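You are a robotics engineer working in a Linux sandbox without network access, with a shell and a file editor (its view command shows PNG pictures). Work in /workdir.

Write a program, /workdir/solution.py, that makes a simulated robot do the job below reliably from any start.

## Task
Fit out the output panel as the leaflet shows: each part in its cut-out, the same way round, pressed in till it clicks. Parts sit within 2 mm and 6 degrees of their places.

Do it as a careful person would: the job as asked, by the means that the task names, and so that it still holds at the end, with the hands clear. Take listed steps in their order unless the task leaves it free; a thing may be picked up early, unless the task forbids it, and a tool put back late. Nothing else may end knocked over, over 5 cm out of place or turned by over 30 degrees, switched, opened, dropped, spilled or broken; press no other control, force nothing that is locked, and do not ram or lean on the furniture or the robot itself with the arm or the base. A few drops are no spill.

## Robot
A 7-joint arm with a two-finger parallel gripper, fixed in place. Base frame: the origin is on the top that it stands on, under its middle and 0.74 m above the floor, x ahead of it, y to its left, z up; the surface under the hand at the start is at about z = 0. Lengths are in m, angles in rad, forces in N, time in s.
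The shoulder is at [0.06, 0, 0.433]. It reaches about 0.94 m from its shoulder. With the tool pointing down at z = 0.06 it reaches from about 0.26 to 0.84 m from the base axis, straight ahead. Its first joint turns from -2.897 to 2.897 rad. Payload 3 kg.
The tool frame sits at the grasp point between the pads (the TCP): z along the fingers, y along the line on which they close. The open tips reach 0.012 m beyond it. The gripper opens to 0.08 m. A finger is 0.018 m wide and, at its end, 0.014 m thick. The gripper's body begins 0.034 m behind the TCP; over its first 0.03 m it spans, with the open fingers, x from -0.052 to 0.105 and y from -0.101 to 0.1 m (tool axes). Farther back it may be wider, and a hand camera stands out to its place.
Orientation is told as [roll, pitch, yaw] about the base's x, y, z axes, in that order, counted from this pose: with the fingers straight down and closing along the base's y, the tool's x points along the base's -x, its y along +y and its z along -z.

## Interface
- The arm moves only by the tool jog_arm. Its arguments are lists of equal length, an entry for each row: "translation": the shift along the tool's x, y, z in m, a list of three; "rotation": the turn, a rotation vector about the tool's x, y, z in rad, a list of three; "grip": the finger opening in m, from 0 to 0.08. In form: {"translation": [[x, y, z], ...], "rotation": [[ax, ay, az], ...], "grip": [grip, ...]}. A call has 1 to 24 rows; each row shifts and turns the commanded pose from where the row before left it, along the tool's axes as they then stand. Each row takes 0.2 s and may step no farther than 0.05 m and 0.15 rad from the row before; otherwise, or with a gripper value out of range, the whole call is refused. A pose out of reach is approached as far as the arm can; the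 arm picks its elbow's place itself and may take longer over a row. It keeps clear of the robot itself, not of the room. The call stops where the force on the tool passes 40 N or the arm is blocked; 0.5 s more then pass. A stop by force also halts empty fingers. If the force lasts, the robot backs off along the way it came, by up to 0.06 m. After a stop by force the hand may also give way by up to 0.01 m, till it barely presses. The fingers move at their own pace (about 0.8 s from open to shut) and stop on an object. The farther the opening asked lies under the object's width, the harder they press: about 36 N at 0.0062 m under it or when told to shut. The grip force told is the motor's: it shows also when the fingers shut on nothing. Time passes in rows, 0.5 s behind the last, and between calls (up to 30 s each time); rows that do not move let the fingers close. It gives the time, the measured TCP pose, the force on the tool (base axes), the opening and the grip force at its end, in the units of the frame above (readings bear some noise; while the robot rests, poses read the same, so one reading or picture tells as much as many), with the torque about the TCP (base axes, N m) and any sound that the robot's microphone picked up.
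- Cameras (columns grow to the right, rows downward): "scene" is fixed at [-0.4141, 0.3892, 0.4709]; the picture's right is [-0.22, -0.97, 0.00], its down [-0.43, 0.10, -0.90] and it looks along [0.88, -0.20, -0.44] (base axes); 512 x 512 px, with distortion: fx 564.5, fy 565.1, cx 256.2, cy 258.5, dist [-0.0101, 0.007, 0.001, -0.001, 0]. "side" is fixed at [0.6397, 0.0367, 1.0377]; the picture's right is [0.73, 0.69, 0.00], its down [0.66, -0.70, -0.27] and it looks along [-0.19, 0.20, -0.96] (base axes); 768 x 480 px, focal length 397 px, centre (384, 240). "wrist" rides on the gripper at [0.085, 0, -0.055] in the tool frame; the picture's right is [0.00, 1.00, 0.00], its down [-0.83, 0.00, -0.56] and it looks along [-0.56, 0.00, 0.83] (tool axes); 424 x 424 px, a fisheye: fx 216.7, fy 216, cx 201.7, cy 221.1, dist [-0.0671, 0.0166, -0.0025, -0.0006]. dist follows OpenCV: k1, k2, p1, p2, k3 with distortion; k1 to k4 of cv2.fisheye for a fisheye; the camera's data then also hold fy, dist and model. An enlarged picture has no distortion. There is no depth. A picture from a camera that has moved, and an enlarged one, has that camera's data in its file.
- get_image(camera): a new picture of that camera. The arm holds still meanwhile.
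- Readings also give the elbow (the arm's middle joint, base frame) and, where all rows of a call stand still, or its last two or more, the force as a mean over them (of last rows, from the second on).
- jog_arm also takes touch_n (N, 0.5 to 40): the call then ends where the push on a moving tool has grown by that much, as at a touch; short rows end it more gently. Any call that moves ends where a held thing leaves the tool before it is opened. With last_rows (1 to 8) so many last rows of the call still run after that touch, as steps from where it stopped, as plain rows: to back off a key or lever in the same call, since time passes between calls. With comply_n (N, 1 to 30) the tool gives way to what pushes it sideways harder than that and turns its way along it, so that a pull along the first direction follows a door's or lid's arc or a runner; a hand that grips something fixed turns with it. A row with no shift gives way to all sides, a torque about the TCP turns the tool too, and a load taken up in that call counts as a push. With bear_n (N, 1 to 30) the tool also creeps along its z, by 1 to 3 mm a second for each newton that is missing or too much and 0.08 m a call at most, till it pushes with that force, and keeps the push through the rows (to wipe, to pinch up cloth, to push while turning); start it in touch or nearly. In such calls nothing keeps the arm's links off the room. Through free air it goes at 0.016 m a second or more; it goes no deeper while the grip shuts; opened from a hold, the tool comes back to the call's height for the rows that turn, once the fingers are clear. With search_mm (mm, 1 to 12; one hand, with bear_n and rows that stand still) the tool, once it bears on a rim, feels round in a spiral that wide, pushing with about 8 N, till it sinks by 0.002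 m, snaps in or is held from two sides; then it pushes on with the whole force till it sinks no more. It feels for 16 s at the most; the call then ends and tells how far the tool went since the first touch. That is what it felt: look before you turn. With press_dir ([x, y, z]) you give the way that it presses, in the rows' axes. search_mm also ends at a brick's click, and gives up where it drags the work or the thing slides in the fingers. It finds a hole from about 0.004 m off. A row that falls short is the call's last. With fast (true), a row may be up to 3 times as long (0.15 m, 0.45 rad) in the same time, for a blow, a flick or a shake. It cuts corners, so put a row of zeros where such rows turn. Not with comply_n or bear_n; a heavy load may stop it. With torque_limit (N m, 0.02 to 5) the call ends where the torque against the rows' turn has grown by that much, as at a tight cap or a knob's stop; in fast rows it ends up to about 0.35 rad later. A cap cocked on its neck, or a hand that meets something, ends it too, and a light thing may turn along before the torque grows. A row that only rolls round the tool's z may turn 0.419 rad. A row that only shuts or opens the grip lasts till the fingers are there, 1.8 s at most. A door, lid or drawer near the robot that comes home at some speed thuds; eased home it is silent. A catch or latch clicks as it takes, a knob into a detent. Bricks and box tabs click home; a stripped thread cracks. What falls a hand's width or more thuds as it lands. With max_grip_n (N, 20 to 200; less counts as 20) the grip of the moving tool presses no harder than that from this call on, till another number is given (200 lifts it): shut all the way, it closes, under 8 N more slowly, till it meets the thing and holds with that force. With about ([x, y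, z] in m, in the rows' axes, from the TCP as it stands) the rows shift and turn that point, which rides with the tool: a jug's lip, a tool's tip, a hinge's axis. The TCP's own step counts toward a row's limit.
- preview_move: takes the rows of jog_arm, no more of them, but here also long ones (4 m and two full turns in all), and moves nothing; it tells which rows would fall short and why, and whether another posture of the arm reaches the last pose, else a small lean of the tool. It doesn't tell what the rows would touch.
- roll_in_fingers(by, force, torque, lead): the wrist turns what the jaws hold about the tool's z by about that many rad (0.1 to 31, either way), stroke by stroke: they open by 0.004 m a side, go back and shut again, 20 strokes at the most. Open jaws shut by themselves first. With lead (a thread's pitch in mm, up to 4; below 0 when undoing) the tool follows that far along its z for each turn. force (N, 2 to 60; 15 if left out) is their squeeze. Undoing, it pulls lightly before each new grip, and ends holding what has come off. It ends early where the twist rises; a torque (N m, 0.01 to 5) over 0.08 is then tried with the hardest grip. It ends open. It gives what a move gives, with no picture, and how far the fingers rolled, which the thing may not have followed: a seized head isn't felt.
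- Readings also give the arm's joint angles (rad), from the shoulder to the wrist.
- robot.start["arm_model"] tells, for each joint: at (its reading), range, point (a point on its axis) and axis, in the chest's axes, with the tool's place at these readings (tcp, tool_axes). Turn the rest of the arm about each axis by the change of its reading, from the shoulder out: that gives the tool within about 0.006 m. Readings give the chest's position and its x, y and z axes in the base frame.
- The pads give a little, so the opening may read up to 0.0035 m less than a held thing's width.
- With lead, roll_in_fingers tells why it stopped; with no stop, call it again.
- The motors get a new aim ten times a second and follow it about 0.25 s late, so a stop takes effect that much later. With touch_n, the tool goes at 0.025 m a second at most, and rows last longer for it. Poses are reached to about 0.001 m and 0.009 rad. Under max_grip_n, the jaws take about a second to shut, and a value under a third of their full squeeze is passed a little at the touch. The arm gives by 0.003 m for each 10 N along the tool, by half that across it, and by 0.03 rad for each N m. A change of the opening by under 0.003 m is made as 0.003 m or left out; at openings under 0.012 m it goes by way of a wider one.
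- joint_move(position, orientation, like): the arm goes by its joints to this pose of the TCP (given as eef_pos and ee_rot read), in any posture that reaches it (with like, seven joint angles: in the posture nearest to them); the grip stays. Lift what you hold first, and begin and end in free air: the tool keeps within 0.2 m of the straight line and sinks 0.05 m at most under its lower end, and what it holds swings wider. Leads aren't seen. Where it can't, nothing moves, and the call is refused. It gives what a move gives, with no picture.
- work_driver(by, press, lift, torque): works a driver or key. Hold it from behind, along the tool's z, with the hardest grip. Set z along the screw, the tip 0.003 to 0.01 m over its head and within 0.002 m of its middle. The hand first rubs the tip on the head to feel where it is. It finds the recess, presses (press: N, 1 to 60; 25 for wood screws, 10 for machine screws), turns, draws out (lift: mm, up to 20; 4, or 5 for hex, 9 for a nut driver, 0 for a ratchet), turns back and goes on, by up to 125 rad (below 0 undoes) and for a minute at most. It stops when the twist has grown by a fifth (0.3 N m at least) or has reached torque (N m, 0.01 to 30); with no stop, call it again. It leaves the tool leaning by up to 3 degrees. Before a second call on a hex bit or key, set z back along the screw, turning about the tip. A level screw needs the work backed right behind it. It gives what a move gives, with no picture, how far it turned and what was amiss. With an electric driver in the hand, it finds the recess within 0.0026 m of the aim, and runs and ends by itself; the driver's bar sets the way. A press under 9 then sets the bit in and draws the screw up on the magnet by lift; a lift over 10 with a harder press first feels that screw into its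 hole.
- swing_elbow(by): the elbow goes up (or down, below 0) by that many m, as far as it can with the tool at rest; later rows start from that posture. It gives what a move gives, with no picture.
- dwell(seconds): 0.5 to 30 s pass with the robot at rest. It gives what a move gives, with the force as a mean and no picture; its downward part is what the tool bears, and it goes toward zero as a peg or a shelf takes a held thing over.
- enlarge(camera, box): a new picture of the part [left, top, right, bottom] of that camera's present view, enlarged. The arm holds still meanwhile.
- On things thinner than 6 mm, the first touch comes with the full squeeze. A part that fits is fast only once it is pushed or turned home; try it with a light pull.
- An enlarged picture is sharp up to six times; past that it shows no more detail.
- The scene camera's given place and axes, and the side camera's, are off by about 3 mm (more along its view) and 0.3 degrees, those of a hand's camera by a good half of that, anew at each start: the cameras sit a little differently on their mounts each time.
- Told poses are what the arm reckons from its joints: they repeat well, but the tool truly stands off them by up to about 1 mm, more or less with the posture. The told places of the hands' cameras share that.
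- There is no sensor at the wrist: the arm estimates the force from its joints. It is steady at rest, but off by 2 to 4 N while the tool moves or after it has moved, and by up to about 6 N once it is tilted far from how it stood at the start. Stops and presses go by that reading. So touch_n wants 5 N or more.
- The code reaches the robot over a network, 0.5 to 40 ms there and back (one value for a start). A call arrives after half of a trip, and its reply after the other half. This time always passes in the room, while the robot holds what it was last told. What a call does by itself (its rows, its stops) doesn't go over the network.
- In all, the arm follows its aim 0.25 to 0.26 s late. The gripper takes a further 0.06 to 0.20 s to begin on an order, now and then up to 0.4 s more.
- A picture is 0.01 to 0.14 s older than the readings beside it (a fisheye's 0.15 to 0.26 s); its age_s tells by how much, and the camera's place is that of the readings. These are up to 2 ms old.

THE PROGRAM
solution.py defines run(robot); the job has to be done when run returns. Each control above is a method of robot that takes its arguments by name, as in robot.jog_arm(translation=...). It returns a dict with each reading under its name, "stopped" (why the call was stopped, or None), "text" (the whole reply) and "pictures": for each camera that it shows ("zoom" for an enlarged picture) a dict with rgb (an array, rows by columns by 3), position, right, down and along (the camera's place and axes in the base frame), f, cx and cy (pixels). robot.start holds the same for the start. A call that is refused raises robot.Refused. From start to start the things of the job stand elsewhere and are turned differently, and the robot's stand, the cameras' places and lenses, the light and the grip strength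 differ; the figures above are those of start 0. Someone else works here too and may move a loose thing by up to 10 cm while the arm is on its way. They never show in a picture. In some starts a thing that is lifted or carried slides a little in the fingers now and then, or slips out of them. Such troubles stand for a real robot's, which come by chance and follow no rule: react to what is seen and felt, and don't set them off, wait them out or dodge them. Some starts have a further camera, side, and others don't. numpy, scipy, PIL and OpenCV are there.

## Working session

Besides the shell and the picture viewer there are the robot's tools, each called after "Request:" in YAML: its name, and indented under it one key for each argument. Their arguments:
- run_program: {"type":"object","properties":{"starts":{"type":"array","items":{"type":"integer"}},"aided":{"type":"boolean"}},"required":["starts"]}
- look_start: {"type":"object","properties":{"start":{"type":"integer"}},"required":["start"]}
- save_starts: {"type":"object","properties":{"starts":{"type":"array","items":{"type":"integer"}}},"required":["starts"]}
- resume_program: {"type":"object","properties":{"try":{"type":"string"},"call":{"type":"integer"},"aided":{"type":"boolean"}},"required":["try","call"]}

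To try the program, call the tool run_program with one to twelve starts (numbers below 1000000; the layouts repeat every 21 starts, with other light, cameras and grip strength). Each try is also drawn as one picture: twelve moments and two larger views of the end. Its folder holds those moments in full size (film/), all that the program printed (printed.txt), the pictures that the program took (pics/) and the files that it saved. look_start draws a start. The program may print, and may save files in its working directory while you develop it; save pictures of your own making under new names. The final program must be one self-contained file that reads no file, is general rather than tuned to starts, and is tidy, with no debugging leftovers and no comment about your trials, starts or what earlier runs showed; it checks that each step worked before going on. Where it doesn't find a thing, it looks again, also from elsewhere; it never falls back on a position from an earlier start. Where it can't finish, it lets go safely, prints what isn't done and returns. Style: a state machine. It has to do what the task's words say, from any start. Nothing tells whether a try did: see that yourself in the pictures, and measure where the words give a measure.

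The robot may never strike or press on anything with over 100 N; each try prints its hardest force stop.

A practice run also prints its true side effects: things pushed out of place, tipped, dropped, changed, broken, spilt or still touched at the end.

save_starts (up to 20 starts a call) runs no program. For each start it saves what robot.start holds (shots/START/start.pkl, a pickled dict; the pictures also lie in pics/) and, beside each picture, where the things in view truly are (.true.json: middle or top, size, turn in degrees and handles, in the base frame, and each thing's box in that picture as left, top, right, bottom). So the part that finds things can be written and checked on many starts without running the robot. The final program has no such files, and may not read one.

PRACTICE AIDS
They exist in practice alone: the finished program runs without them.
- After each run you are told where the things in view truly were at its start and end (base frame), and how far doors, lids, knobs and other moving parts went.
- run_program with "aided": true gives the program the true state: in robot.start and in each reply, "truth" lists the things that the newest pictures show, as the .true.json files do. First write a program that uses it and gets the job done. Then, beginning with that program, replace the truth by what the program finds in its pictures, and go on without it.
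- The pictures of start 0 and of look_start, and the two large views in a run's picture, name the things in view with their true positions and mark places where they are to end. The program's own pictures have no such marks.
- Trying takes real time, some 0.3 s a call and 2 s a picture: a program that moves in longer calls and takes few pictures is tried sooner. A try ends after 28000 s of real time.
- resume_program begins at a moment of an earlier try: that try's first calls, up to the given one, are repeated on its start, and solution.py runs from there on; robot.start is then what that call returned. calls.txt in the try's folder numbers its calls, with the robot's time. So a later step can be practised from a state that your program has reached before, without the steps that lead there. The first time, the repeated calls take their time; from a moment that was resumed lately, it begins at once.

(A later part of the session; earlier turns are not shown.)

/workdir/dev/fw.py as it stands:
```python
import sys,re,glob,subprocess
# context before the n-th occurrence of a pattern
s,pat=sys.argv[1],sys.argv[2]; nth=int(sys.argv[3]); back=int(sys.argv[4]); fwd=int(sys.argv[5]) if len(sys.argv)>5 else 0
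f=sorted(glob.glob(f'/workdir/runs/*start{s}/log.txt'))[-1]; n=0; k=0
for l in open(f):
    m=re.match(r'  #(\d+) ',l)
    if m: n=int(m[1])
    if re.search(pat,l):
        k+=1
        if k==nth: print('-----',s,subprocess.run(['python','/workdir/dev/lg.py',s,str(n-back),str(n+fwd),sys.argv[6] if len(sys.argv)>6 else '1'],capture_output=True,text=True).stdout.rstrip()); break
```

```bash
cd /workdir && cat solution.py; cat dev/stub.py; cat dev/live.py; cat dev/t8.py; cat src/20_things.py
```

```text
import sys; sys.path.insert(0,'/workdir/dev')
from lib import *
from rec import Rec
def run(robot):
    a=Arm.__new__(Arm); a.robot=Rec(robot); a.snaps=0; a.read(robot.dwell(seconds=0.5)); a.aim=a.pose; a.grip=0
    print('rest',a.reply['wrist_force'],(a.pose[:3,3]/MM).round(1))
    a.line(shift([0.0,-0.0008,-0.002])@a.aim); f0=np.array(a.reply['wrist_force']); print('free',f0,(a.pose[:3,3]/MM).round(1))
    a.line(raised(a.aim,-3*MM))
    for i in range(26):
        f=np.array(a.reply['wrist_force'])-f0
        a.line(shift([f[0]*0.15*MM,f[1]*0.15*MM,-1*MM])@a.aim); r=a.reply
        print(i,(a.aim[:3,3]/MM).round(1),(a.pose[:3,3]/MM).round(1),r['wrist_force'],r.get('heard') or '',(r['stopped'] or '')[:60])
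        if r['stopped'] or a.snaps: break
import sys; sys.path.insert(0,'/workdir/dev')
import live
def run(robot): live.go(robot,keep=('find_in_hand','still_there','sits_right','panel','plan','interpret'))
"""Runs the job from src with logging."""
import lib, pickle, traceback, copy
from lib import *
from rec import Rec
def raw(x):
    if isinstance(x,View): d=dict(x.__dict__); d['_tones']={}; d.pop('hand',None); return ('view',d)
    if isinstance(x,Part): return ('part',x.kind.name,x.pose.copy())
    if isinstance(x,Bench): return dict(pallet=x.pallet,leaflet=x.leaflet,white=x.white,loose=[raw(p) for p in x.loose],fitted=[(SLOTS.index(s),p.pose) for s,p in x.fitted.items()])
    if isinstance(x,dict): return {k:raw(v) for k,v in x.items()}
    if isinstance(x,(list,tuple)): return [raw(v) for v in x]
    return x
def go(robot,keep=('find_in_hand','still_there','sits_right','panel'),stop_after=None):
    R=Rec(robot); job=lib.Job(R); out=open('rec.pkl','wb'); cur=['']; trail=[]
    def dump(tag,**kw):
        if tag in keep: pickle.dump(dict(tag=tag,n=R.n,state=cur[0],bench=raw(job.bench),**raw(kw)),out); out.flush()
    def pp(p):
        c=carry(invert(job.bench.pallet),p.centre)/MM; return f'{p.kind.name.split()[-1]}({c[0]:.1f},{c[1]:.1f},{c[2]:.1f} t{p.tilt/DEG:.0f}{"" if p.facing_known else "?"})'
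    def delta(a,b,frame): # b relative to a in frame axes: mm, deg
        return np.r_[(b[:3,3]-a[:3,3])@frame/MM, turn_vector(b[:3,:3]@a[:3,:3].T)@frame/DEG].round(2)
    fe=lib.fit_edges
    def fit_edges(views,shape,pose,reaches,screens=(),free=(1,)*6,axes=np.eye(3)):
        p,s=fe(views,shape,pose,reaches,screens,free,axes)
        if cur[0] not in('search','inspect'):
            M=shift(shape.middle) if shape.radius<0.1 else shift([job.slot.x*MM,job.slot.y*MM,.048]) if job.slot and job.bench and shape is PANEL_EDGES else np.eye(4)
            R.log(f'     fit {"panel" if shape.radius>.1 else "part"} n={len(views)} free={"".join(str(int(f)) for f in free)} d={delta(pose@M,p@M,views[-1].tool[:3,:3])} sup={s:.2f}')
            if shape is PANEL_EDGES: dump('panel',views=views,pose=pose,got=p)
        return p,s
    lib.fit_edges=fit_edges
    it=lib.interpret
    def interpret(views,bench,middle,reach,rng):
        dump('interpret',views=views,middle=middle,reach=reach); t=time.time()
        f,left=it(views,bench,middle,reach,rng); R.log('     found',len(views),'views',[pp(p) for p in f],'left',[(carry(invert(bench.pallet),x)/MM).round() for x in left],f'{time.time()-t:.1f}s'); return f,left
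    lib.interpret=interpret
    fh=lib.find_in_hand
    def find_in_hand(view,part,likely,bench):
        c=cur[0]; cur[0]='search'; p,s=fh(view,part,likely,bench); cur[0]=c; dump('find_in_hand',view=view,kind=part.kind.name,expected=part.pose,got=p,likely=likely)
        d=delta(part.pose@shift(part.kind.shape.middle),p@shift(part.kind.shape.middle),view.tool[:3,:3]); R.log(f'     fit phand {d} sup={s:.2f}')
        if max(abs(d[:3]))>2 or max(abs(d[3:]))>6: trail.append(f'slid({d[0]:.0f},{d[2]:.0f},{length(d[3:]):.0f}|{s:.1f})')
        return p,s
    lib.find_in_hand=find_in_hand
    st=job.still_there
    def still_there(views):
        before=job.part.pose; dump('still_there',views=views,part=job.part)
        area,shown=skin_of(job.part.kind,400).agreement(before,[Evidence(views[-1],job.bench,[job.part])])
        r=st(views); R.log(f'     still_there {r} {area:.0f}/{shown:.0f}'); return r
    job.still_there=still_there
    sr=job.sits_right
    def sits_right(slot,views):
        r=sr(slot,views); dump('sits_right',views=views,slot=SLOTS.index(slot)); R.log('     sits_right',slot.kind.name,r); return r
    job.sits_right=sits_right
    ln=job.arm.line
    def line(goal,*a,**k):
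        r=ln(goal,*a,**k); R.log(f'        line ok={r} err={delta(goal,job.arm.pose,np.eye(3))}'); return r
    job.arm.line=line
    def wrap(name):
        f=getattr(job,name)
        def g():
            cur[0]=name; R.log(f'== {name} real={time.time()-R.t0:.0f} #{R.n}',pp(job.part) if job.part else '')
            if name=='plan': dump('plan',part=job.part)
            if name=='reach':
                m=job.move; G=m.grasp.poses[0]; T=m.pick.tool; Q=m.placing.station.tool
                txt=('F' if m.placing.slot else 'T')+f'{job.part.tilt/DEG:.0f}'
                trail.append(job.part.kind.name.split()[-1][:3]+txt)
                R.log(f'     move {txt} w={m.grasp.widths[0]/MM:.0f} open={m.pick.opening/MM:.0f} at={(G[:3,3]/MM).round()} tw={pose_gap(job.part.pose@G,T)[1]/DEG:.0f} tilt {angle_between(T[:3,2],-Z)/DEG:.0f}->{angle_between(Q[:3,2],-Z)/DEG:.0f} lean {angle_between(m.placing.goal[:3,2],Z)/DEG:.0f} to {(carry(invert(job.bench.pallet),m.placing.goal[:3,3])/MM).round()} cost {m.pick.cost:.1f}+{m.placing.station.cost:.1f} lane={unit((m.pick.mouth-T)[:3,3]).round(1)}')
            if name in('withdraw','back_off','let_go'): trail.append(name.upper())
            if stop_after and name=='choose' and len(job.bench.fitted)>=stop_after: return None
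            return f()
        g.__name__=name; setattr(job,name,g)
    for name in STATES: wrap(name)
    lo=job.lose
    def lose(p): trail.append('LOSE@'+cur[0]); R.log('     LOSE'); return lo(p)
    job.lose=lose
    try: job.run()
    except Exception: R.log(traceback.format_exc()); print(traceback.format_exc()[-600:])
    R.log('TRAIL',' '.join(trail),f'real={time.time()-R.t0:.0f} calls={R.n} fitted={len(job.bench.fitted) if job.bench else 0}')
    print(' '.join(trail),f'real={time.time()-R.t0:.0f}')
import re
_src=open('/workdir/src/80_job.py').read()
STATES=[n for n in re.findall(r'(?<!@property)\n    def (\w+)\(self\):',_src) if n not in('run','report','count_pick','glance','measure_hold','put_down_here')]
from lib import *
rows=[]
for run in sorted(glob.glob('../runs/018*'))+['../runs/015_start51']:
    for r in recs(os.path.basename(run)):
        if r['tag']!='sits_right': continue
        slot=SLOTS[r['slot']]; b=r['bench']; kind=slot.kind; seat=b.pallet@slot.seat; scr=[(SHEET_SCREEN,b.pallet)]; m=[]
        for h in (0,4,8,12):
            P=raised(seat,h*MM); p,s=fit_edges(r['views'],kind.shape,P,(1.5,1,0.7),scr,(1,1,0,0,0,not kind.round)); m.append(s-0.1*pose_gap(p,P)[0]/MM)
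        rows.append((round(m[0]-max(m[1:]),2),run[-2:],r['n'],kind.name[-6:],len(r['views']),np.round(m,2).tolist()))
for x in sorted(rows)[:14]: print(x)
print(len(rows),min(x[5][0] for x in rows if x[0]>0))
# ---------------------------------------------------------------------------------------------
# The parts and the bench.  A part's frame lies in the middle of its foot with z through its face;
# fitted, it has the pallet's axes: x from the outlets to the switch, y towards the leaflet.
# ---------------------------------------------------------------------------------------------

BLACK, WHITE, RED, BLUE, GREEN, METAL, DISPLAY, TABLE, PALLET, TRAY, PANEL, HOLE, UNKNOWN = range(13)
PART_MATERIALS = 7
CHAMFER, CHAMFER_HEIGHT = 1.5, 3.0      # mm, at the foot of every part
PANEL_TOP = 48.0                        # mm


class Kind:
    """A type of part: a black body under a flange, both round or both square.  Measures in mm.

    `turns` is the number of ways in which it fits its cut-out; where it matters which, `cue` is
    the material of the marks that tell.  Where a control stands on the flange, `ledge` is how far
    the fingertips may reach in from its rim to press the part home.
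    """

    def __init__(self, name, body, neck, flange, face, material, tops=(), marks=(),
                 turns=1, cue=None, ledge=np.inf):
        self.name, self.body, self.neck, self.flange, self.face = name, body, neck, flange, face
        self.turns, self.cue, self.ledge = turns, cue, ledge
        self.round = len(body) == 1
        trunk = Block(BLACK, outline(body, 0, CHAMFER), outline(body, CHAMFER_HEIGHT), outline(body, neck))
        collar = Block(material, outline(flange, neck, 0.5), outline(flange, neck + 0.5),
                       outline(flange, face - 0.5), outline(flange, face, 0.5))
        self.shape = Shape([trunk, collar, *tops], marks)
        self.boxes = Boxes.around(self.shape.blocks)
        self.height = self.shape.corners[:, 2].max() / MM


OUTLET = Kind('mains outlet', (40, 40), 24, (46, 46), 28, WHITE, turns=4, cue=BLACK,
              marks=[(BLACK, rectangle(3, 9, 28, 0, 9)),
                     (BLACK, circle(5.8, 28, -10, -7, 12)), (BLACK, circle(5.8, 28, 10, -7, 12))])
METER = Kind('volt meter', (45, 26), 22.5, (50, 31), 25.7, BLACK, turns=2, cue=WHITE,
             marks=[(DISPLAY, rectangle(42, 20, 25.7)),
                    (WHITE, np.array([[14.5, -6.9, 25.7], [16.1, -6.9, 25.7], [13.3, 1.3, 25.7], [11.6, 1.3, 25.7]]) * MM),
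                    (WHITE, np.array([[14.7, -6.9, 25.7], [16.3, -6.9, 25.7], [19.2, 1.3, 25.7], [17.5, 1.3, 25.7]]) * MM)])
MODULE = Kind('charging module', (31, 17), 26, (36, 22), 29.3, BLUE, turns=2,
              marks=[(METAL, rectangle(13.7, 6.4, 29.3, x)) for x in (-7.5, 7.5)])
ROCKER = Kind('rocker switch', (22, 28), 24, (26, 32), 27, BLACK, turns=2, cue=WHITE, ledge=2.3,
              tops=[Block(RED, rectangle(18, 12, 27, 0, -6), rectangle(18, 12, (33, 33, 29, 29), 0, -6)),
                    Block(RED, rectangle(18, 12, 27, 0, 6), rectangle(18, 12, 29, 0, 6))],
              marks=[(WHITE, rectangle(1.6, 6, 29, 0, 6.6))])
LAMP = Kind('pilot lamp', (13,), 24, (17,), 27, GREEN,
            tops=[Block(GREEN, circle(13.3, 27), circle(13.25, 30.3), circle(11, 33.2), circle(6, 34))])
BREAKER = Kind('reset breaker', (16,), 28, (22,), 32, METAL, ledge=4.0,
               tops=[Block(BLACK, circle(9.5, 32), circle(9.5, 38.3), circle(8.1, 39))])
KINDS = [OUTLET, METER, MODULE, ROCKER, LAMP, BREAKER]


@dataclass(frozen=True)
class Slot:
    """A cut-out, its place on the pallet in mm and the kind of part that belongs in it."""
    kind: Kind
    x: float
    y: float

    def rim(self, grown=0.0):
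        return outline(self.kind.body, PANEL_TOP, -0.25 - grown, self.x, self.y)

    @property
    def seat(self):
        """The pose of the fitted part on the pallet."""
        return shift(np.array([self.x, self.y, PANEL_TOP - self.kind.neck]) * MM)


SLOTS = [Slot(OUTLET, -90, -2), Slot(OUTLET, -32, -2), Slot(METER, 36, 22), Slot(MODULE, 36, -26),
         Slot(ROCKER, 98, 20), Slot(LAMP, 109, -27), Slot(BREAKER, 80, -27)]    # the leaflet's order

POCKETS = [rectangle(42, 42, 22, -250, 45), rectangle(42, 42, 22, -250, -45), rectangle(47, 28, 22, 225, 55),
           rectangle(33, 19, 22, 225, -5), rectangle(18, 18, 22, 225, -60), rectangle(24, 30, 22, 290, 55),
           rectangle(15, 15, 22, 292, -45)]
TABLE_TOP = box_block(TABLE, (-680, 680), (-390, 390), (-200, 0))
PALLET_BLOCKS = [box_block(PALLET, (-340, 340), (-120, 120), (0, 14)),
                 box_block(TRAY, (-290, -210), (-85, 85), (14, 22)),
                 box_block(TRAY, (190, 322), (-90, 90), (14, 22)),
                 box_block(TRAY, (-140, 140), (-66, 66), (14, 45))]
SHEET = box_block(PANEL, (-128, 128), (-54, 54), (44, PANEL_TOP))
FIXTURE = Shape([TABLE_TOP, *PALLET_BLOCKS, SHEET],
                marks=[(PALLET, ring) for ring in POCKETS] + [(HOLE, slot.rim(1)) for slot in SLOTS],
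                edges=[block.edges for block in (*PALLET_BLOCKS, SHEET)], spacing=6 * MM)
PANEL_EDGES = Shape([SHEET], spacing=1.5 * MM,
                    edges=[Edges.printed(SHEET.corners[4:]), *(Edges.opening(slot.rim(), 2 * MM) for slot in SLOTS)])
SHEET_SCREEN = Shape([SHEET], spacing=1.0)
FIXTURE_BOXES = Boxes.join([Boxes.around([*PALLET_BLOCKS, SHEET]),
                            Boxes.of(((-1500, 1500), (-1500, 1500), (-200, 0)),     # table
                                     ((-1500, 1500), (380, 600), (0, 1500)),        # wall behind
                                     ((660, 900), (-1500, 1500), (0, 1500)))])      # wall beside

# The leaflet's frame lies in the middle of its lower edge; the board leans back over its foot.
LEAFLET_LEAN = make_pose(turn(60 * DEG * X), 5 * MM * Z)
LEAFLET_FACE = carry(LEAFLET_LEAN, rectangle(420, 300, 0, 0, 150))
LEAFLET = Shape([Block(UNKNOWN, rectangle(420, 192, 0, 0, 96), LEAFLET_FACE)],
                edges=[Edges.printed(LEAFLET_FACE + 0.3 * MM * Z)], spacing=6 * MM)
LEAFLET_BOXES = Boxes.join([Boxes.of(((-213, 213), (-5, 304), (-10, 3))).at(LEAFLET_LEAN),
                            Boxes.of(((-213, 213), (0, 196), (0, 5)))])


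def ground_map(holes=()):
    """Heights of the table, the pallet and what is fixed to it, on a 1 mm raster."""
    heights = np.zeros((800, 1400), np.float32)
    for ring in (*(block.corners[4:] for block in (*PALLET_BLOCKS, SHEET)), *(p - 8 * MM * Z for p in POCKETS), *holes):
        corners = np.round(ring[:, :2] / MM + (700, 400)).astype(np.int32)
        cv2.fillConvexPoly(heights, corners, float(ring[0, 2]))
    return heights


GROUND = ground_map()
LOW_GROUND = cv2.erode(ground_map([slot.rim() - 30 * MM * Z for slot in SLOTS]), np.ones((5, 5)))


def ground_height(points, heights=GROUND):
    """Height of the ground under points in the pallet's frame."""
    return heights[np.clip(points[..., 1] / MM + 400.5, 0, 799).astype(int),
                   np.clip(points[..., 0] / MM + 700.5, 0, 1399).astype(int)]
```

```bash
cd /workdir && cat dev/rec.py; ls runs | tail -20; python dev/fw.py 63 '== press' 5 12 40 3 | cut -c1-220
```

```text
import pickle,time
class Rec:
    """Logs every call of the robot."""
    def __init__(s,robot):
        s.robot=robot; s.start=robot.start; s.Refused=robot.Refused; s.f=open('log.txt','w',buffering=1); s.t0=time.time(); s.n=0; s.truth=robot.start.get('truth')
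    def log(s,*a): print(*a,file=s.f)
    def __getattr__(s,name):
        def call(**kw):
            t=time.time(); s.n+=1
            short={k:v for k,v in kw.items() if k not in('translation','rotation','grip','like','position','orientation')}
            if 'grip' in kw: short['n']=len(kw['grip']); short['g']=round(kw['grip'][-1],4)
            try: r=getattr(s.robot,name)(**kw)
            except s.Refused as e: s.log(f'  #{s.n} {name} REFUSED {e}',kw); raise
            if r.get('truth'): s.truth=r['truth']
            ex={k:v for k,v in r.items() if k not in('text','pictures','truth','time_s','eef_pos','ee_rot','wrist_force','wrist_torque','opening','grasp_force','joint angles','elbow','chest position','chest axes',"joints allow a turn about the tool's z of") and v is not None}
            dq=f" dq={max(abs(a-b) for a,b in zip(kw['like'],r['joint angles'])):.2f} q={[round(x,2) for x in r['joint angles']]}" if 'like' in kw else ''
            if name not in('dwell','enlarge') or ex: s.log(f"  #{s.n} {name} t={r.get('time_s')} real={t-s.t0:.0f}+{time.time()-t:.1f} {short} {r.get('eef_pos')} F={r.get('wrist_force')} op={r.get('opening')}{dq}",ex or '')
            return r
        return call
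015_start57
015_start58
015_start59
015_start60
015_start61
015_start62
018_start63
018_start65
018_start66
018_start68
018_start70
018_start71
018_start72
018_start73
018_start74
018_start75
018_start76
018_start81
019_start63
020_start63
```

```bash
cd /workdir && cat runs/020*/printed.txt | cut -c1-200; cat src/70_planning.py
```

```text
rest [-1.4, -1.0, 2.8] [513.6 264.3  87.2]
free [-1.3  0.7  5.5] [514.1 263.5  86.2]
0 [513.7 263.5  81.2] [513.9 263.6  82.4] [-0.7, 1.1, 5.5]  
1 [513.8 263.6  80.2] [514.5 263.7  81.5] [-1.0, 2.5, 7.1]  
2 [513.8 263.8  79.2] [513.8 264.3  80.1] [-0.4, 2.4, 6.7]  
3 [514.  264.1  78.2] [514.3 264.5  79.9] [-1.4, 1.8, 9.0]  
4 [513.9 264.2  77.2] [514.3 264.5  79.9] [-1.4, 1.9, 8.9]  
5 [513.9 264.4  76.2] [514.6 264.6  79.1] [-3.4, 0.1, 10.8]  
6 [513.6 264.3  75.2] [514.6 264.5  79. ] [-2.9, 0.5, 13.5]  
7 [513.4 264.3  74.2] [514.6 264.5  79. ] [-2.7, 0.6, 13.4]  
8 [513.2 264.3  73.2] [514.3 264.6  78.8] [-2.0, -0.1, 14.6]  
9 [513.1 264.2  72.2] [514.5 264.8  78.4] [-3.8, -0.1, 17.7]  
10 [512.7 264.1  71.2] [514.9 265.1  78. ] [-3.0, -0.3, 20.4]  
11 [512.4 263.9  70.2] [514.9 264.8  77.9] [-2.7, 0.8, 20.1]  
12 [512.2 263.9  69.2] [513.4 264.6  74.4] [-0.5, 2.2, 12.0]  
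13 [512.3 264.1  68.2] [513.4 264.7  72.2] [-2.7, 0.0, 11.2] snap 
# ---------------------------------------------------------------------------------------------
# Planning how to take a part and where to put it
# ---------------------------------------------------------------------------------------------

FINGER_ROOM, HAND_ROOM, ARM_ROOM = 1.5 * MM, 4 * MM, 8 * MM
LANE = 60 * MM
STALE_COST = 4.0        # what it counts for that a grasp has been tried already
STEP_COST = 10.0        # what one more pick counts for, against the comfort of a grasp


@dataclass
class Grasps:
    """Tool poses in a part's frame; the pads meet `widths` and must open past `spans`."""
    poses: np.ndarray
    widths: np.ndarray
    spans: np.ndarray
    costs: np.ndarray

    def __getitem__(self, which):
        return Grasps(self.poses[which], self.widths[which], self.spans[which], self.costs[which])


def collect_grasps(kind, spots, angles, depths):
    """Grasps round spots given as (frame with y across the jaws, width, span, cost, highest pad corner)."""
    angle, depth = grid(angles, depths).T
    around = make_pose(about_y(angle) @ TOOL_DOWN) @ shift(np.outer(depth - FINGERTIP, Z))
    pad = np.array([[x, 0, z] for x in (-9, 9) for z in (-7, 12)]) * MM
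    found = []
    for frame, width, span, cost, ceiling in spots:
        poses = frame @ around
        keep = ((carry(poses, pad)[..., 2].max(1) < ceiling)
                & (carry(invert(poses), kind.shape.corners)[..., 2].min(1) > -30 * MM))
        same = np.ones(keep.sum())
        found.append((poses[keep], width * same, span * same, cost + np.maximum(9 - depth[keep] / MM, 0) ** 2 / 14))
    return Grasps(*(np.concatenate(column) for column in zip(*found)))


def sides(kind):
    """For each way across a part: the turn about its axis, the body's and the flange's measures."""
    for degrees in range(0, 360, 15 if kind.round else 90):
        order = -1 if degrees % 180 else 1
        yield make_pose(about_z(degrees * DEG)), *(np.resize(size, 2)[::order] * MM for size in (kind.body, kind.flange))


@cache
def any_grasps(kind):
    """Grasps across the flange, across the body and from face to foot."""
    band, spots = (kind.neck + kind.face) / 2 * MM, []
    for spin, body, flange in sides(kind):
        for along in [0] if kind.round else np.linspace(-1, 1, 5) * (flange[0] / 2 - 5 * MM):
            spots.append((spin @ shift([along, 0, band]), flange[1], flange[1], 0.6 * kind.round + 25 * abs(along), np.inf))
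        for along in [0] if kind.round else np.linspace(-1, 1, 3) * (body[0] / 2 - 6 * MM):
            for height, cost in ((7, 0.3), (11, 0.0), (15, 0.0)):
                spots.append((spin @ shift([along, 0, height * MM]), body[1], flange[1], cost + 25 * abs(along),
                              (kind.neck - 1.5) * MM))
    offsets = [np.linspace(-1, 1, 3) * (3 if kind.round else side / 2 - 6) * MM for side in np.resize(kind.body, 2)]
    for flip, x, y in product((1, -1), *offsets):
        spots.append((make_pose(turn(flip * np.pi / 2 * X), [x, y, kind.height / 2 * MM]), kind.height * MM,
                      kind.height * MM, (400 if kind.round else 25) * np.hypot(x, y) + 6 * np.isfinite(kind.ledge), np.inf))
    return collect_grasps(kind, spots, np.arange(0, 360, 5) * DEG, np.array([3, 5, 8, 11]) * MM)


@cache
def top_grasps(kind):
    """Grasps across the middle of the flange from above, for fitting."""
    band = (kind.neck + kind.face) / 2 * MM
    spots = [(spin @ shift(band * Z), flange[1], flange[1], 0.0, np.inf) for spin, _, flange in sides(kind)]
    return collect_grasps(kind, spots, np.array([0, -8, 8, -16, 16]) * DEG, np.array([9, 6]) * MM)


def hand_room(tools, spans, gap, obstacles):
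    """By how much the opening fingers and the hand keep more than their least room from obstacles."""
    room = clearance(finger_boxes(spans, gap).at(tools), obstacles, 8 * MM) - FINGER_ROOM
    rest = room > 0
    room[rest] = np.minimum(room[rest], (clearance(HAND_BOXES.at(tools[rest]), obstacles) - HAND_ROOM) / 2)
    return room


@dataclass
class Station:
    """A tool pose at the work, the straight lane to it, and the posture at the lane's mouth."""
    tool: np.ndarray
    mouth: np.ndarray
    joints: np.ndarray
    opening: float
    cost: float


def stations(tools, spans, obstacles, gaps, lanes=3, limit=None, costs=0.0):
    """Where the hand has room and the arm reaches: the index of each such tool pose and its station."""
    spans, costs = np.broadcast_to(spans, len(tools)), costs + np.zeros(len(tools))
    best, openings, mouths = np.full(len(tools), np.inf), spans.copy(), tools.copy()
    across, ahead = tools[:, :3, 1], tools[:, :3, 2]
    rising = unit(Z - across * across[:, 2:])
    level = np.cross(across, rising)
    ways = [rising, -ahead, unit(0.15 * rising - level * np.sign(np.sum(level * ahead, 1))[:, None])]
    index = np.arange(len(tools))
    for gap in sorted(gaps):
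        room = hand_room(tools[index], spans[index], gap, obstacles)
        index, room = index[room > 0], room[room > 0]
        cost = 1.5 * np.maximum(1 - room / (3 * MM), 0) + max(6 - gap / MM, 0) ** 2 / 10
        better = cost <= best[index]
        best[index[better]], openings[index[better]] = cost[better], spans[index[better]] + 2 * gap
    index = np.flatnonzero(np.isfinite(best))
    joints, effort = best_postures(tools[index])
    best[index] += costs[index] + 0.5 * effort
    keep = np.isfinite(effort) & (clearance(arm_boxes(joints), obstacles) > ARM_ROOM)
    order = np.argsort(best[index[keep]])[:limit]
    index, joints = index[keep][order], joints[keep][order]
    found = []
    for number, way in enumerate(ways[:lanes]):
        clear = np.ones(len(index), bool)
        for distance in (8 * MM, 20 * MM, 38 * MM, LANE):
            mouths[index] = shift(distance * way[index]) @ tools[index]
            clear &= hand_room(mouths[index], openings[index], 0, obstacles) > 0
        entry = best_postures(mouths[index], joints)[0]
        clear &= (length(entry - joints) < 0.9) & (room_to_move(entry, HAND_BOXES, obstacles) > ARM_ROOM)
        found += [(i, Station(tools[i], mouths[i].copy(), q, openings[i], best[i] + 0.3 * number))
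                  for i, q in zip(index[clear], entry[clear])]
        index, joints = index[~clear], joints[~clear]
    return sorted(found, key=lambda item: item[1].cost)


@dataclass
class Placing:
    """Where a held part is to be let go: in a slot or, if there is none, at a better place."""
    station: Station
    goal: np.ndarray
    slot: Slot = None


@dataclass
class Move:
    """How a part is taken and where it goes; `grasp` holds just one."""
    grasp: Grasps
    pick: Station
    placing: Placing

    @property
    def cost(self):
        return self.pick.cost + self.placing.station.cost


def plan_seating(part, grasp, slot, bench):
    """The best way to set a part that is held by this grasp into its cut-out, or None."""
    kind = part.kind
    yaws = np.arange(24) * 15 * DEG if kind.round else np.arange(kind.turns if kind.cue is None else 1) * np.pi
    seats = bench.pallet @ slot.seat @ make_pose(about_z(yaws))
    short_of_seat = np.arange(7, kind.neck - 7, 1.5) * MM
    goals = raised(seats[:, None], short_of_seat).reshape(-1, 4, 4)
    tools = goals @ grasp.poses[0]
    costs = (np.tile(80 * short_of_seat, len(seats)) + 0.2 * angle_between(goals[:, :3, 0], part.pose[:3, 0])
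             + STALE_COST * bench.staleness(tools))
    options = stations(tools, grasp.spans, bench.obstacles(without=[part]), [3.5 * MM], 1, costs=costs)
    return next((Placing(station, goals[i], slot) for i, station in options), None)


def plan_fitting(part, slot, bench):
    """The best way to take an upright part from above and set it into its cut-out, or None."""
    grasps = top_grasps(part.kind)
    tools = part.pose @ grasps.poses
    picks = stations(tools, grasps.spans, bench.obstacles(without=[part]), (6 * MM, 3.5 * MM, 2 * MM), 1,
                     costs=grasps.costs + 6 * angle_between(tools[:, :3, 2], -Z) + STALE_COST * bench.staleness(tools))
    moves = [Move(grasps[[i]], pick, plan_seating(part, grasps[[i]], slot, bench)) for i, pick in picks[:8]]
    return min((move for move in moves if move.placing), key=lambda move: move.cost, default=None)


def resting_spots(part, bench):
    """Level places for a part, how cramped or out of the way each is, and which lie in the open."""
    points = grid(np.arange(-240, 341, 30), [-265, -235, -200, -165, -140, -104, -75, -20, 25, 75]) * MM
    disc = sphere_points(300)[:, :2]
    foot = np.hypot(*np.resize(part.kind.body, 2)) / (2.8 if part.kind.round else 2)
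    heights = ground_height(points[:, None] + disc * (foot + 4) * MM)
    points = np.c_[points, heights[:, 0]][(np.ptp(heights, axis=1) == 0) & (heights[:, 0] < 30 * MM)]
    spots = carry(bench.pallet, points)
    overhead = clearance(Boxes.of(((-1, 1), (-1, 1), (160, 161))).at(shift(spots)), bench.obstacles([part]), 0.11)
    beside = np.min([length(spots - other.centre) - other.kind.shape.radius for other in bench.parts([part])]
                    + [np.ones(len(spots))], 0) - part.kind.shape.radius
    walled = ground_height(points[:, None, :2] + disc * 40 * MM).max(1) > points[:, 2] + 10 * MM
    in_the_open = (ground_height(points[:, None, :2] + disc * 105 * MM).max(1) == 0) & (beside > 50 * MM)
    costs = (20 * (0.11 - overhead) + 30 * np.maximum(0.06 - beside, 0) + 0.7 * walled + length(points[:, :2])
             + 12 * np.maximum(np.abs(length((spots - SHOULDER)[:, :2]) - 0.5) - 0.07, 0))
    order = np.argsort(costs)
    order = order[beside[order] > 20 * MM]
    raised_up = points[order, 2] > 0
    best = np.r_[order[in_the_open[order]][:5], order[raised_up][:9], order[~in_the_open[order] & ~raised_up][:4]]
    return spots[best], costs[best], in_the_open[best]


def ways_up(part, grasps):
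    """Ways to put a held part down: the grasp's index, the direction that is up in the part's frame,
    and a cost for the picks that it then still needs."""
    index = np.arange(len(grasps.poses))
    across = grasps.poses[:, :3, 1]
    lateral = index[np.abs(across[:, 2]) < 0.6]
    leans = [(0, 0)] + [(sign * lean, cost) for sign in (1, -1) for lean, cost in ((4, 1.2), (8, 4 if part.kind.round else 2), (90, STEP_COST))]
    if not part.kind.round:
        leans += [(15, 5), (-15, 5)]
    picks_left = 1.2 + (part.tilt > 60 * DEG) + (part.tilt > 110 * DEG)
    ways = [(lateral, turn(across[lateral] * lean * DEG) @ Z, cost) for lean, cost in leans
            if cost < STEP_COST or part.tilt > 110 * DEG]
    ways.append((index, np.tile(part.pose[2, :3], (len(index), 1)), STEP_COST * picks_left))
    return (np.concatenate([way[0] for way in ways]), np.vstack([way[1] for way in ways]),
            np.concatenate([np.full(len(way[0]), way[2]) for way in ways]))


def standing(kind, ups):
    """Poses of a part with its lowest corner at height 0 and its middle over the origin."""
    axis = unit(np.cross(ups, Z) + 1e-9 * X)
    poses = make_pose(turn(axis * angle_between(ups, Z)[:, None])) @ shift(-kind.shape.middle)
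    return raised(poses, -carry(poses, kind.shape.corners)[..., 2].min(1))


def plan_placing(part, grasps, costs, bench):
    """Which of the grasps to use, and where to put the part down with it (None if there is no way)."""
    obstacles = bench.obstacles(without=[part])
    spots, spot_costs, in_the_open = resting_spots(part, bench)
    yaws = np.arange(0, 360, 22.5) * DEG
    grounds = make_pose(about_z(yaws), spots[:, None]).reshape(-1, 4, 4)
    index, ups, total = ways_up(part, grasps)
    poses = standing(part.kind, ups)
    floor = Boxes.of(((-900, 900), (-900, 900), (-200, 0)))
    fingers = finger_boxes(grasps.spans[index], 4 * MM).at(poses @ grasps.poses[index])
    drop = np.maximum(FINGER_ROOM + 0.5 * MM - clearance(fingers, floor), 0)
    poses = raised(poses, drop)
    tools = poses @ grasps.poses[index]
    low = clearance(HAND_BOXES.at(tools), floor)
    total = (total + costs[index] + 200 * np.maximum(2 * HAND_ROOM - low, 0) + 1000 * drop
             + angle_between(tools[:, :3, 2], -Z) ** 2)
    possible = (low > -16 * MM) & (drop < np.where(ups[:, 2] > 0.9, 0.5 * MM, 8 * MM))
    found, failed = [], []
    for k in np.flatnonzero(possible)[np.argsort(total[possible])]:
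        if len(found) == 3 or len(failed) == 40 or any(total[k] > placing.station.cost for _, placing in found):
            break
        if any(length(tools[k, 2] - other) < 0.003 for other in failed):
            continue
        place_costs = total[k] + np.repeat(spot_costs + 5 * ~in_the_open * (ups[k, 2] < 0.9), len(yaws))
        place_costs += 1.5 * np.maximum((grounds @ poses[k])[:, :3, 2] @ unit((spots[0] - SHOULDER) * (1 - Z)), 0)
        place_costs += STALE_COST * bench.staleness(grounds @ tools[k])
        options = stations(grounds @ tools[k], grasps.spans[index[k]], obstacles, [4 * MM], 1, 20, place_costs)
        found += [(index[k], Placing(station, grounds[j] @ poses[k])) for j, station in options[:1]]
        failed += [] if options else [tools[k, 2]]
    return min(found, key=lambda item: item[1].station.cost, default=(0, None))


def plan_transfer(part, bench, slack=0.0):
    """The best way to stand a part up or, failing that, to get it nearer to that; or None.

    Where the hand cannot come square to the part it comes twisted, and the jaws turn the part.
    With `slack` the fingers may come that much nearer to things than usual.
    """
    grasps, obstacles = any_grasps(part.kind), bench.obstacles(without=[part]).grown(-slack)
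    tools = part.pose @ grasps.poses
    downward = (tools[:, 2, 2] < -0.3) & (np.abs(tools[:, 2, 1]) < 0.8)
    grasps, tools, moves = grasps[downward], tools[downward], []
    spots = carry(tools, 5 * MM * Z)
    levelling = unit(np.cross(Z, tools[:, :3, 1])) * np.clip(tools[:, 2, 1:2], -7 * DEG, 7 * DEG)
    for degrees, levelled in [(0, 0)] + [(degrees, 1) for degrees in (0, 15, -15, 30, -30, 45, -45)]:
        penalty = 0.35 * abs(degrees) + levelled
        if any(move.cost < penalty + 5 for move in moves):
            break
        twisted = nudge(tools, np.c_[0 * levelling, levelled * levelling], spots)
        twisted = nudge(twisted, np.r_[0, 0, 0, 0, 0, degrees * DEG], spots)
        spans = 2 * np.abs(carry(invert(twisted) @ part.pose, part.kind.shape.corners)[..., 1]).max(1)
        fits = np.flatnonzero(spans < FULL_OPENING - 12 * MM)
        costs = grasps.costs[fits] + penalty + STALE_COST * bench.staleness(twisted[fits])
        picks = stations(twisted[fits], spans[fits], obstacles, (6 * MM, 3.5 * MM, 2 * MM), costs=costs)
        chosen = grasps[fits[[i for i, _ in picks]]]
        i, placing = plan_placing(part, chosen, np.array([pick.cost for _, pick in picks]), bench) if picks else (0, None)
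        if placing:
            placing.station.cost -= picks[i][1].cost
            moves.append(Move(chosen[[i]], picks[i][1], placing))
    return min(moves, key=lambda move: move.cost, default=None)


def plan_move(part, slot, bench):
    """The next move for a part: into the slot if it is ready for that, else a step towards it."""
    ready = part.kind is slot.kind and part.tilt < 5 * DEG and part.facing_known
    return (ready and plan_fitting(part, slot, bench) or plan_transfer(part, bench)
            or plan_transfer(part, bench, 1.2 * MM) or plan_transfer(part, bench, 2.2 * MM))
```

```bash
cd /workdir && cat src/55_recognition.py
```

```text
# ---------------------------------------------------------------------------------------------
# Telling the parts by their colours and shapes
# ---------------------------------------------------------------------------------------------

# Middle and spread of brightness, red over green and blue over green: logarithms against the panel.
COLOURS = [(BLACK, -1.75, 0.28, 0.00, 0.050, -0.01, 0.030), (BLACK, -1.20, 0.26, 0.02, 0.014, 0.015, 0.012),
           (WHITE, 0.18, 0.20, 0.02, 0.012, -0.04, 0.016),
           (RED, -1.10, 0.30, 1.45, 0.280, 0.01, 0.040), (RED, -0.55, 0.25, 0.85, 0.200, -0.015, 0.020),
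           (BLUE, -1.05, 0.28, -0.57, 0.150, 0.52, 0.060), (BLUE, -0.50, 0.20, -0.40, 0.110, 0.46, 0.080),
           (GREEN, -1.10, 0.32, -1.14, 0.180, -0.68, 0.060), (GREEN, -0.65, 0.26, -0.75, 0.140, -0.53, 0.080),
           (METAL, -0.40, 0.45, 0.00, 0.050, -0.02, 0.030),
           (DISPLAY, -1.00, 0.28, 0.27, 0.110, 0.01, 0.015),
           (TABLE, -0.85, 0.32, -0.27, 0.038, -0.095, 0.018),
           (PALLET, -0.65, 0.33, -0.073, 0.014, 0.048, 0.015),
           (TRAY, -0.55, 0.30, 0.27, 0.018, -0.46, 0.035),
           (PANEL, -0.04, 0.17, 0.00, 0.009, 0.00, 0.010)]
RASTER = 140
SIGHT_LINES = sphere_points(300)


def render(view, scenery, depth=None, material=None):
    """Distance and material of what a view should show, on the raster; may add to earlier ones."""
    rays = view.rays((grid(np.arange(RASTER), np.arange(RASTER))[:, ::-1] + 0.5) * view.size / RASTER - 0.5)
    depth = np.full(len(rays), np.inf) if depth is None else depth.copy()
    material = np.full(len(rays), UNKNOWN) if material is None else material.copy()
    for shape, pose in scenery:
        back = invert(pose)
        distance, found, _ = shape.cast(carry(back, view.eye), rays @ back[:3, :3].T)
        nearer = distance < depth
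        depth[nearer], material[nearer] = distance[nearer], found[nearer]
    return depth, material


def coarse_picture(view):
    return cv2.resize(view.rgb.astype(np.float32), (RASTER, RASTER), interpolation=cv2.INTER_AREA).reshape(-1, 3)


def panel_colour(views, bench):
    return np.median(np.vstack([coarse_picture(view)[render(view, [*bench.scenery(), view.hand])[1] == PANEL]
                                for view in views]), 0)


class Evidence:
    """How far each pixel of a view speaks for each of the parts' materials against what is known."""

    def __init__(self, view, bench, without=()):
        self.view, self.place = view, tuple(view.eye)
        value = coarse_picture(view) / bench.white + 0.05
        red, green, blue = np.log(value).T
        features = np.array([(red + green + blue) / 3, red - green, blue - green])
        self.likelihood = np.zeros((UNKNOWN, RASTER * RASTER), np.float32)
        for material, *numbers in COLOURS:
            middle, spread = np.reshape(numbers, (3, 2, 1)).transpose(1, 0, 2)
            spread = np.hypot(spread, 0.005 / value.min(1))
            self.likelihood[material] += (1 + np.sum(((features - middle) / spread) ** 2, 0) / 6) ** -4.5 / spread.prod(0)
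        self.fixed = render(view, [*bench.scenery(without=bench.parts()), view.hand])
        scale = RASTER / view.size[0]
        lens = np.array([[view.focal[0], 0, view.middle[0] + 0.5], [0, view.focal[1], view.middle[1] + 0.5], [0, 0, 1 / scale]])
        self.projection = scale * lens @ invert(view.pose)[:3]
        self.weigh(bench.parts(without))

    def weigh(self, parts):
        """Sets the scores, taking these parts as known."""
        self.depth, expected = render(self.view, [(p.kind.shape, p.pose) for p in parts], *self.fixed)
        cell = self.view.size[0] / RASTER / self.view.focal[0] * np.median(np.minimum(self.depth, 1))
        patch = np.ones((2 * int(np.ceil(1.5 * MM / cell)) + 1,) * 2, np.uint8)
        about = np.array([cv2.dilate((expected == m).astype(np.uint8).reshape(RASTER, RASTER), patch).ravel()
                          for m in range(UNKNOWN + 1)])
        about[[TABLE, TRAY]] = 1
        about[[BLACK, METAL, DISPLAY, PALLET, PANEL]] |= about[HOLE]
        known = (self.likelihood * about[:UNKNOWN]).max(0)
        own = self.likelihood[:PART_MATERIALS]
        best = own.max(0)
        scores = (own - known - 0.3 * (best - own)) / (best + known + 4)
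        scores[:, about[UNKNOWN] > 0] = np.minimum(scores[:, about[UNKNOWN] > 0], 0) * 0.5
        scores[:, expected == UNKNOWN] = 0
        scores = scores.reshape(-1, RASTER, RASTER)
        scores = np.minimum(scores, cv2.morphologyEx(scores.max(0), cv2.MORPH_OPEN, np.ones((3, 3))))
        self.scores = np.pad(scores, ((0, 0), (1, 1), (1, 1))).reshape(PART_MATERIALS, -1)
        blind = (about[:PART_MATERIALS] & (expected == HOLE)).reshape(-1, RASTER, RASTER)
        self.blind = np.pad(blind, ((0, 0), (1, 1), (1, 1))).reshape(PART_MATERIALS, -1)
        self.depth = np.pad(self.depth.reshape(RASTER, RASTER), 1).ravel().astype(np.float32)

    def cells(self, poses, points):
        """Index of the raster cell for points (3 x m) at each pose; cells outside lie on a blank rim."""
        matrix = (self.projection @ poses).astype(np.float32)
        u, v, w = np.moveaxis(matrix[..., :3] @ points + matrix[..., 3:], -2, 0)
        w = np.maximum(w, 1e-3)
        return (np.clip(v / w + 1, 0, RASTER + 1).astype(np.int32) * (RASTER + 2)
                + np.clip(u / w + 1, 0, RASTER + 1).astype(np.int32))


class Skin:
    """Points spread over a shape, and the area that each stands for along each line of sight."""

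    def __init__(self, shape, count):
        size = np.ptp(shape.corners, axis=0)
        area = 2 * np.sum(size * np.roll(size, 1)) / count
        points, materials, normals = [], [], []
        for axis, sign in product(range(3), (1, -1)):
            share = int(round(np.prod(size) / size[axis] / area))
            spread = np.c_[np.full(share, sign), (np.arange(share) + 0.5) / share - 0.5,
                           (np.arange(share) * 0.618034 + 0.3) % 1 - 0.5]
            origins = shape.middle + np.roll(spread, axis, 1) * size
            directions = np.tile(-sign * np.eye(3)[axis], (share, 1))
            depth, material, normal = shape.cast(origins, directions)
            keep = np.isfinite(depth) & (np.abs(normal).argmax(1) == axis)
            points.append(origins[keep] + directions[keep] * depth[keep, None])
            materials.append(material[keep])
            normals.append(normal[keep] / np.abs(normal[keep, axis, None]))
        points, self.materials, normals = (np.concatenate(a) for a in (points, materials, normals))
        hidden = np.array([shape.hides(shape.middle + line, points) for line in SIGHT_LINES])
        self.areas = (np.maximum(SIGHT_LINES @ normals.T, 0) * ~hidden * area / MM ** 2).astype(np.float32)
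        self.points = points.T.astype(np.float32)
        self.middle = shape.middle

    def seen(self, poses, item):
        """For each pose, the raster cells of the points in one view and the areas that they show."""
        towards = item.view.eye - carry(poses, self.middle)
        sight = np.einsum('ni,nij->nj', unit(towards), poses[:, :3, :3])
        distance = length(towards)[:, None] - (sight @ (self.points - self.middle[:, None])) - 4 * MM
        cells = item.cells(poses, self.points)
        return cells, self.areas[(sight @ SIGHT_LINES.T).argmax(1)] * (distance < item.depth[cells])

    def borne_out(self, poses, evidence):
        """For each pose, the area in mm2 that a view bears out on average."""
        total = 0
        for item in evidence:
            cells, areas = self.seen(poses, item)
            total = total + np.einsum('nm,nm->n', areas, item.scores[self.materials, cells])
        return total / len(evidence)

    def agreement(self, pose, evidence):
        """The area that a view bears out on average for one pose, and the area that it could."""
        total = 0
        for item in evidence:
            cells, areas = self.seen(pose[None], item)
            total += np.sum(areas * (1 - 0.8 * item.blind[self.materials, cells]))
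        return self.borne_out(pose[None], evidence)[0], total / len(evidence)


@cache
def skin_of(kind, count):
    return Skin(kind.shape, count)


def unrest(poses, kind, pallet):
    """How far poses sink into the ground, or float over it, in mm."""
    on_pallet = invert(pallet) @ poses
    points = carry(on_pallet, skin_of(kind, 60).points.T)
    sunk = (ground_height(points, LOW_GROUND) - points[..., 2]).max(1)
    return np.maximum(sunk / MM - 1, 0) + 0.3 * np.maximum(-sunk / MM - 6, 0)


def search_poses(kind, seed, evidence, pallet, rng):
    """The few poses of a kind of part near a point that best fit the colours in the views."""
    middle = kind.shape.middle

    def merit(poses, count):
        return skin_of(kind, count).borne_out(poses, evidence) * (1 - 0.03 * np.minimum(unrest(poses, kind, pallet), 25))

    def climb(poses, rounds, count):
        for keep, reach in rounds:
            poses = poses[np.argsort(-merit(poses, count))[:keep]]
            steps = rng.normal(size=(len(poses), 16, 6)) * np.repeat([reach * MM, 1.4 * reach * MM / kind.shape.radius], 3)
            steps *= rng.random(steps.shape) < 0.6
            steps[:, 0] = 0
            tried = nudge(poses[:, None], steps, carry(poses, middle)[:, None])
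            poses = tried[np.arange(len(poses)), merit(tried.reshape(-1, 4, 4), count).reshape(-1, 16).argmax(1)]
        return poses[np.argsort(-merit(poses, count))]

    count = 300 if kind.round else 900
    turns = Rotation.random(count, random_state=rng).as_matrix()
    poses = make_pose(turns, seed + rng.normal(size=(count, 3)) * 3 * MM) @ shift(-middle)
    poses = climb(poses, ((30, 4), (24, 3), (16, 3), (12, 2), (8, 2), (6, 1.5), (4, 1)), 150)
    flips = shift(middle) @ make_pose(Rotation.create_group('O').as_matrix()) @ shift(-middle)
    poses = np.concatenate([poses[0] @ flips, poses[1:]])
    return climb(poses, ((14, 1.5), (12, 1.5), (10, 1), (8, 1), (8, 0.7), (8, 0.5)), 400)


def find_seeds(evidence, bench, low, high):
    """Points between two corners (on the pallet, mm) where the views agree on something unknown."""
    axes = [np.arange(a, b, 3) for a, b in zip(low, high)]
    points = grid(*axes) * MM
    free = points[:, 2] > ground_height(points) + 2 * MM
    points = carry(bench.pallet, points)
    votes = {}
    for item in evidence:
        cells = item.cells(np.eye(4), points.T.astype(np.float32))
        seen = length(points - item.view.eye) < item.depth[cells]
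        vote = np.where(seen, item.scores.max(0)[cells], np.nan)
        votes[item.place] = np.fmax(votes.get(item.place, vote), vote)
    votes = np.nan_to_num(np.array(list(votes.values())))
    solid = free & (np.sum(votes > 0.3, 0) >= 2) & (votes.min(0) > -0.3)
    density = gaussian_filter(solid.reshape([len(a) for a in axes]).astype(np.float32), 2.0, mode='constant')
    peaks = (density == maximum_filter(density, 9)) & (density > 0.12)
    seeds = []
    for index in sorted(np.flatnonzero(peaks), key=lambda i: -density.flat[i]):
        seed = points[index]
        for _ in range(3):
            seed = points[solid & (length(points - seed) < 20 * MM)].mean(0)
        if all(length(seed - other) > 15 * MM for other in seeds):
            seeds.append(seed)
    return seeds


def best_views(evidence, point):
    """Of the views from each place, the one that shows the surroundings of a point best."""
    around = point + 25 * MM * sphere_points(12)
    chosen = {}
    for item in sorted(evidence, key=lambda e: e.view.pixel_size(point) / (0.01 + e.view.shows(around).mean()) ** 3):
        if item.view.contains(item.view.project(point)):
            chosen.setdefault(item.place, item)
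    return list(chosen.values())


@dataclass
class Finding:
    """A guess at a part: the area in mm2 and the shares of area and edges that views bear out."""
    part: Part
    area: float
    agreement: float
    support: float

    @property
    def merit(self):
        return self.area * (self.support + 0.1)

    @property
    def convincing(self):
        return self.area > 90 and self.agreement > 0.4 and self.support > 0.42 and self.agreement + self.support > 1.0


def examine(seed, kinds, evidence, bench, rng):
    """The best guesses at what lies at a point."""
    views, findings = [item.view for item in evidence], []
    searched = {kind: search_poses(kind, seed, evidence, bench.pallet, rng) for kind in kinds}
    areas = {kind: skin_of(kind, 400).borne_out(poses, evidence) for kind, poses in searched.items()}
    for kind, poses in searched.items():
        tried = []
        for pose, area in zip(poses, areas[kind]):
            same = any(pose[:3, 2] @ old[:3, 2] > 0.97 and (kind.round or abs(pose[:3, 0] @ old[:3, 0]) > 0.97)
                       for old in tried)
            if same or len(tried) == 4 or area < max(0.8 * areas[kind][0], 0.5 * max(a[0] for a in areas.values())):
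                continue
            tried.append(pose)
            pose, support = fit_edges(views, kind.shape, pose, (2, 1.5, 1, 0.7), bench.scenery())
            area, shown = skin_of(kind, 400).agreement(pose, evidence)
            findings.append(Finding(Part(kind, pose), area, area / max(shown, 1), support))
    return findings


def mark_contrast(kind, pose, views, screens):
    """How clearly the marks that tell a part's facing stand out where this pose puts them."""
    rings = [ring for material, ring in kind.shape.marks if material == kind.cue]
    inner = carry(pose, np.vstack([(ring + ring.mean(0)) / 2 for ring in rings]))
    outer = carry(pose, np.vstack([(ring + np.roll(ring, -1, 0)) / 2
                                   + 1.6 * MM * unit(np.cross(np.roll(ring, -1, 0) - ring, Z)) for ring in rings]))
    steps = [sample(view.tones(1.0), view.project(inner)).mean() - sample(view.tones(1.0), view.project(outer)).mean()
             for view in views if unit(view.eye - inner[0]) @ pose[:3, 2] > 0.3
             and view.shows(inner, [*screens, (kind.shape, pose)]).all()]
    return (1 if kind.cue == WHITE else -1) * np.mean(steps) if steps else 0.0


def settle_facing(part, views, screens):
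    """Turns a part's pose about its axis to the way round that its marks show, if they do."""
    kind = part.kind
    if kind.cue is None:
        part.facing_known = True
        return
    poses = [fit_edges(views, kind.shape, part.pose @ make_pose(about_z(2 * np.pi * i / kind.turns)), (1, 0.7), screens)[0]
             for i in range(kind.turns)]
    contrasts = np.array([mark_contrast(kind, pose, views, screens) for pose in poses])
    second, first = np.sort(contrasts)[-2:]
    part.facing_known = first > 0.12 and first > 2 * second
    if part.facing_known:
        part.pose = poses[contrasts.argmax()]


def interpret(views, bench, middle, reach, rng):
    """Renews what is known of the loose parts within `reach` (x, y in mm) of a point on the pallet.

    Returns the parts found and the points at which something stays unexplained.
    """
    def on_pallet(point):
        return carry(invert(bench.pallet), point)[:2] / MM

    def inside(part, border):
        return np.all(np.abs(on_pallet(part.centre) - on_pallet(middle)) < np.array(reach) - border)

    def plausible(guess):
        part = guess.part
        return (guess.convincing and part.kind in kinds and inside(part, 2) and bench.has_room(part)
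                and unrest(part.pose[None], part.kind, bench.pallet)[0] < 3)

    if len({tuple(view.eye) for view in views}) < 2:
        return [], []
    doubted = [part for part in bench.loose if inside(part, 10)]
    bench.loose = [part for part in bench.loose if part not in doubted]
    evidence = [Evidence(view, bench) for view in views]
    found, examined = [], {}
    while True:
        kinds = [kind for kind in KINDS if bench.needed(kind) > sum(part.kind is kind for part in found)]
        seeds = find_seeds(evidence, bench, np.r_[on_pallet(middle) - reach, 3], np.r_[on_pallet(middle) + reach, 88])
        leaders = []
        for seed in seeds[:8] if kinds else ():
            if tuple(seed) not in examined:
                examined[tuple(seed)] = examine(seed, kinds, best_views(evidence, seed), bench, rng)
            leaders += sorted(filter(plausible, examined[tuple(seed)]), key=lambda guess: guess.merit)[-1:]
        if not leaders:
            break
        part = max(leaders, key=lambda guess: guess.agreement + guess.support).part
        settle_facing(part, [item.view for item in best_views(evidence, part.centre)], bench.scenery())
        bench.add(part, keep=found)
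        found.append(part)
        for item in evidence:
            item.weigh(bench.parts())
    for part in doubted:
        area, shown = skin_of(part.kind, 400).agreement(part.pose, evidence)
        if bench.missing(part.kind) and bench.has_room(part) and area >= 0.35 * shown:
            bench.add(part)
    return found, seeds


def find_in_hand(view, part, likely, bench):
    """The pose of a held part, at one of the `likely` poses or slid from there, and its edge support.

    One picture tells little of distance and slant, so a change in them has to earn its place.
    """
    kind, across, pads = part.kind, view.tool[:3, 1], carry(view.tool, 4 * MM * Z)
    sight = unit(np.cross(across, np.cross(pads - view.eye, across)))
    axes = np.c_[np.cross(across, sight), across, sight]

    def refined(guess, turns):
        return fit_edges([view], kind.shape, guess, (2.5, 1.5, 1, 0.6), (), (1, 1, 0, turns, turns, turns), axes)

    def change(a, b):
        """How far the part has moved level and upright between two poses, and how far it has turned."""
        moved = carry(b @ invert(a), pads) - pads
        return length(moved[:2]), abs(moved[2]), angle_between(a[:3, 2], b[:3, 2]) if kind.round else pose_gap(a, b)[1]

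    def merit(fit):
        return fit[1] - min(np.dot(change(pose, fit[0]), [0.035 / MM, 0.012 / MM, 0.009 / DEG]) for pose in likely)

    slides = np.arange(-14, 15, 2) * MM
    aside, away, swing = grid(slides, slides, np.arange(-36, 37, 9) * DEG).T
    steps = np.c_[np.c_[aside, 0 * aside, away] @ axes.T, np.outer(swing, across)]
    poses = nudge(likely[0], steps, pads)
    area = skin_of(kind, 400).borne_out(poses, [Evidence(view, bench, without=[part])])
    guesses = [*likely, *raised(likely[0], -np.arange(2, 11, 2) * MM)]
    for _ in range(5):
        guesses.append(poses[area.argmax()])
        area[length((steps - steps[area.argmax()]) * [1, 1, 1, 0.025, 0.025, 0.025]) < 5 * MM] = -np.inf
    fits = [refined(guess, turns) for guess in guesses for turns in (0, 1)]
    leader = max(fits, key=merit)[0]
    fits += [refined(shift(away * MM * sight) @ leader, turns) for away in (-4, -2, 2, 4) for turns in (0, 1)]
    pose, support = max(fits, key=merit)
    polished = fit_edges([view], kind.shape, pose, (1, 0.7, 0.5))
    return polished if np.all(np.less(change(pose, polished[0]), (1.2 * MM, 1.2 * MM, 2.5 * DEG))) else (pose, support)
```

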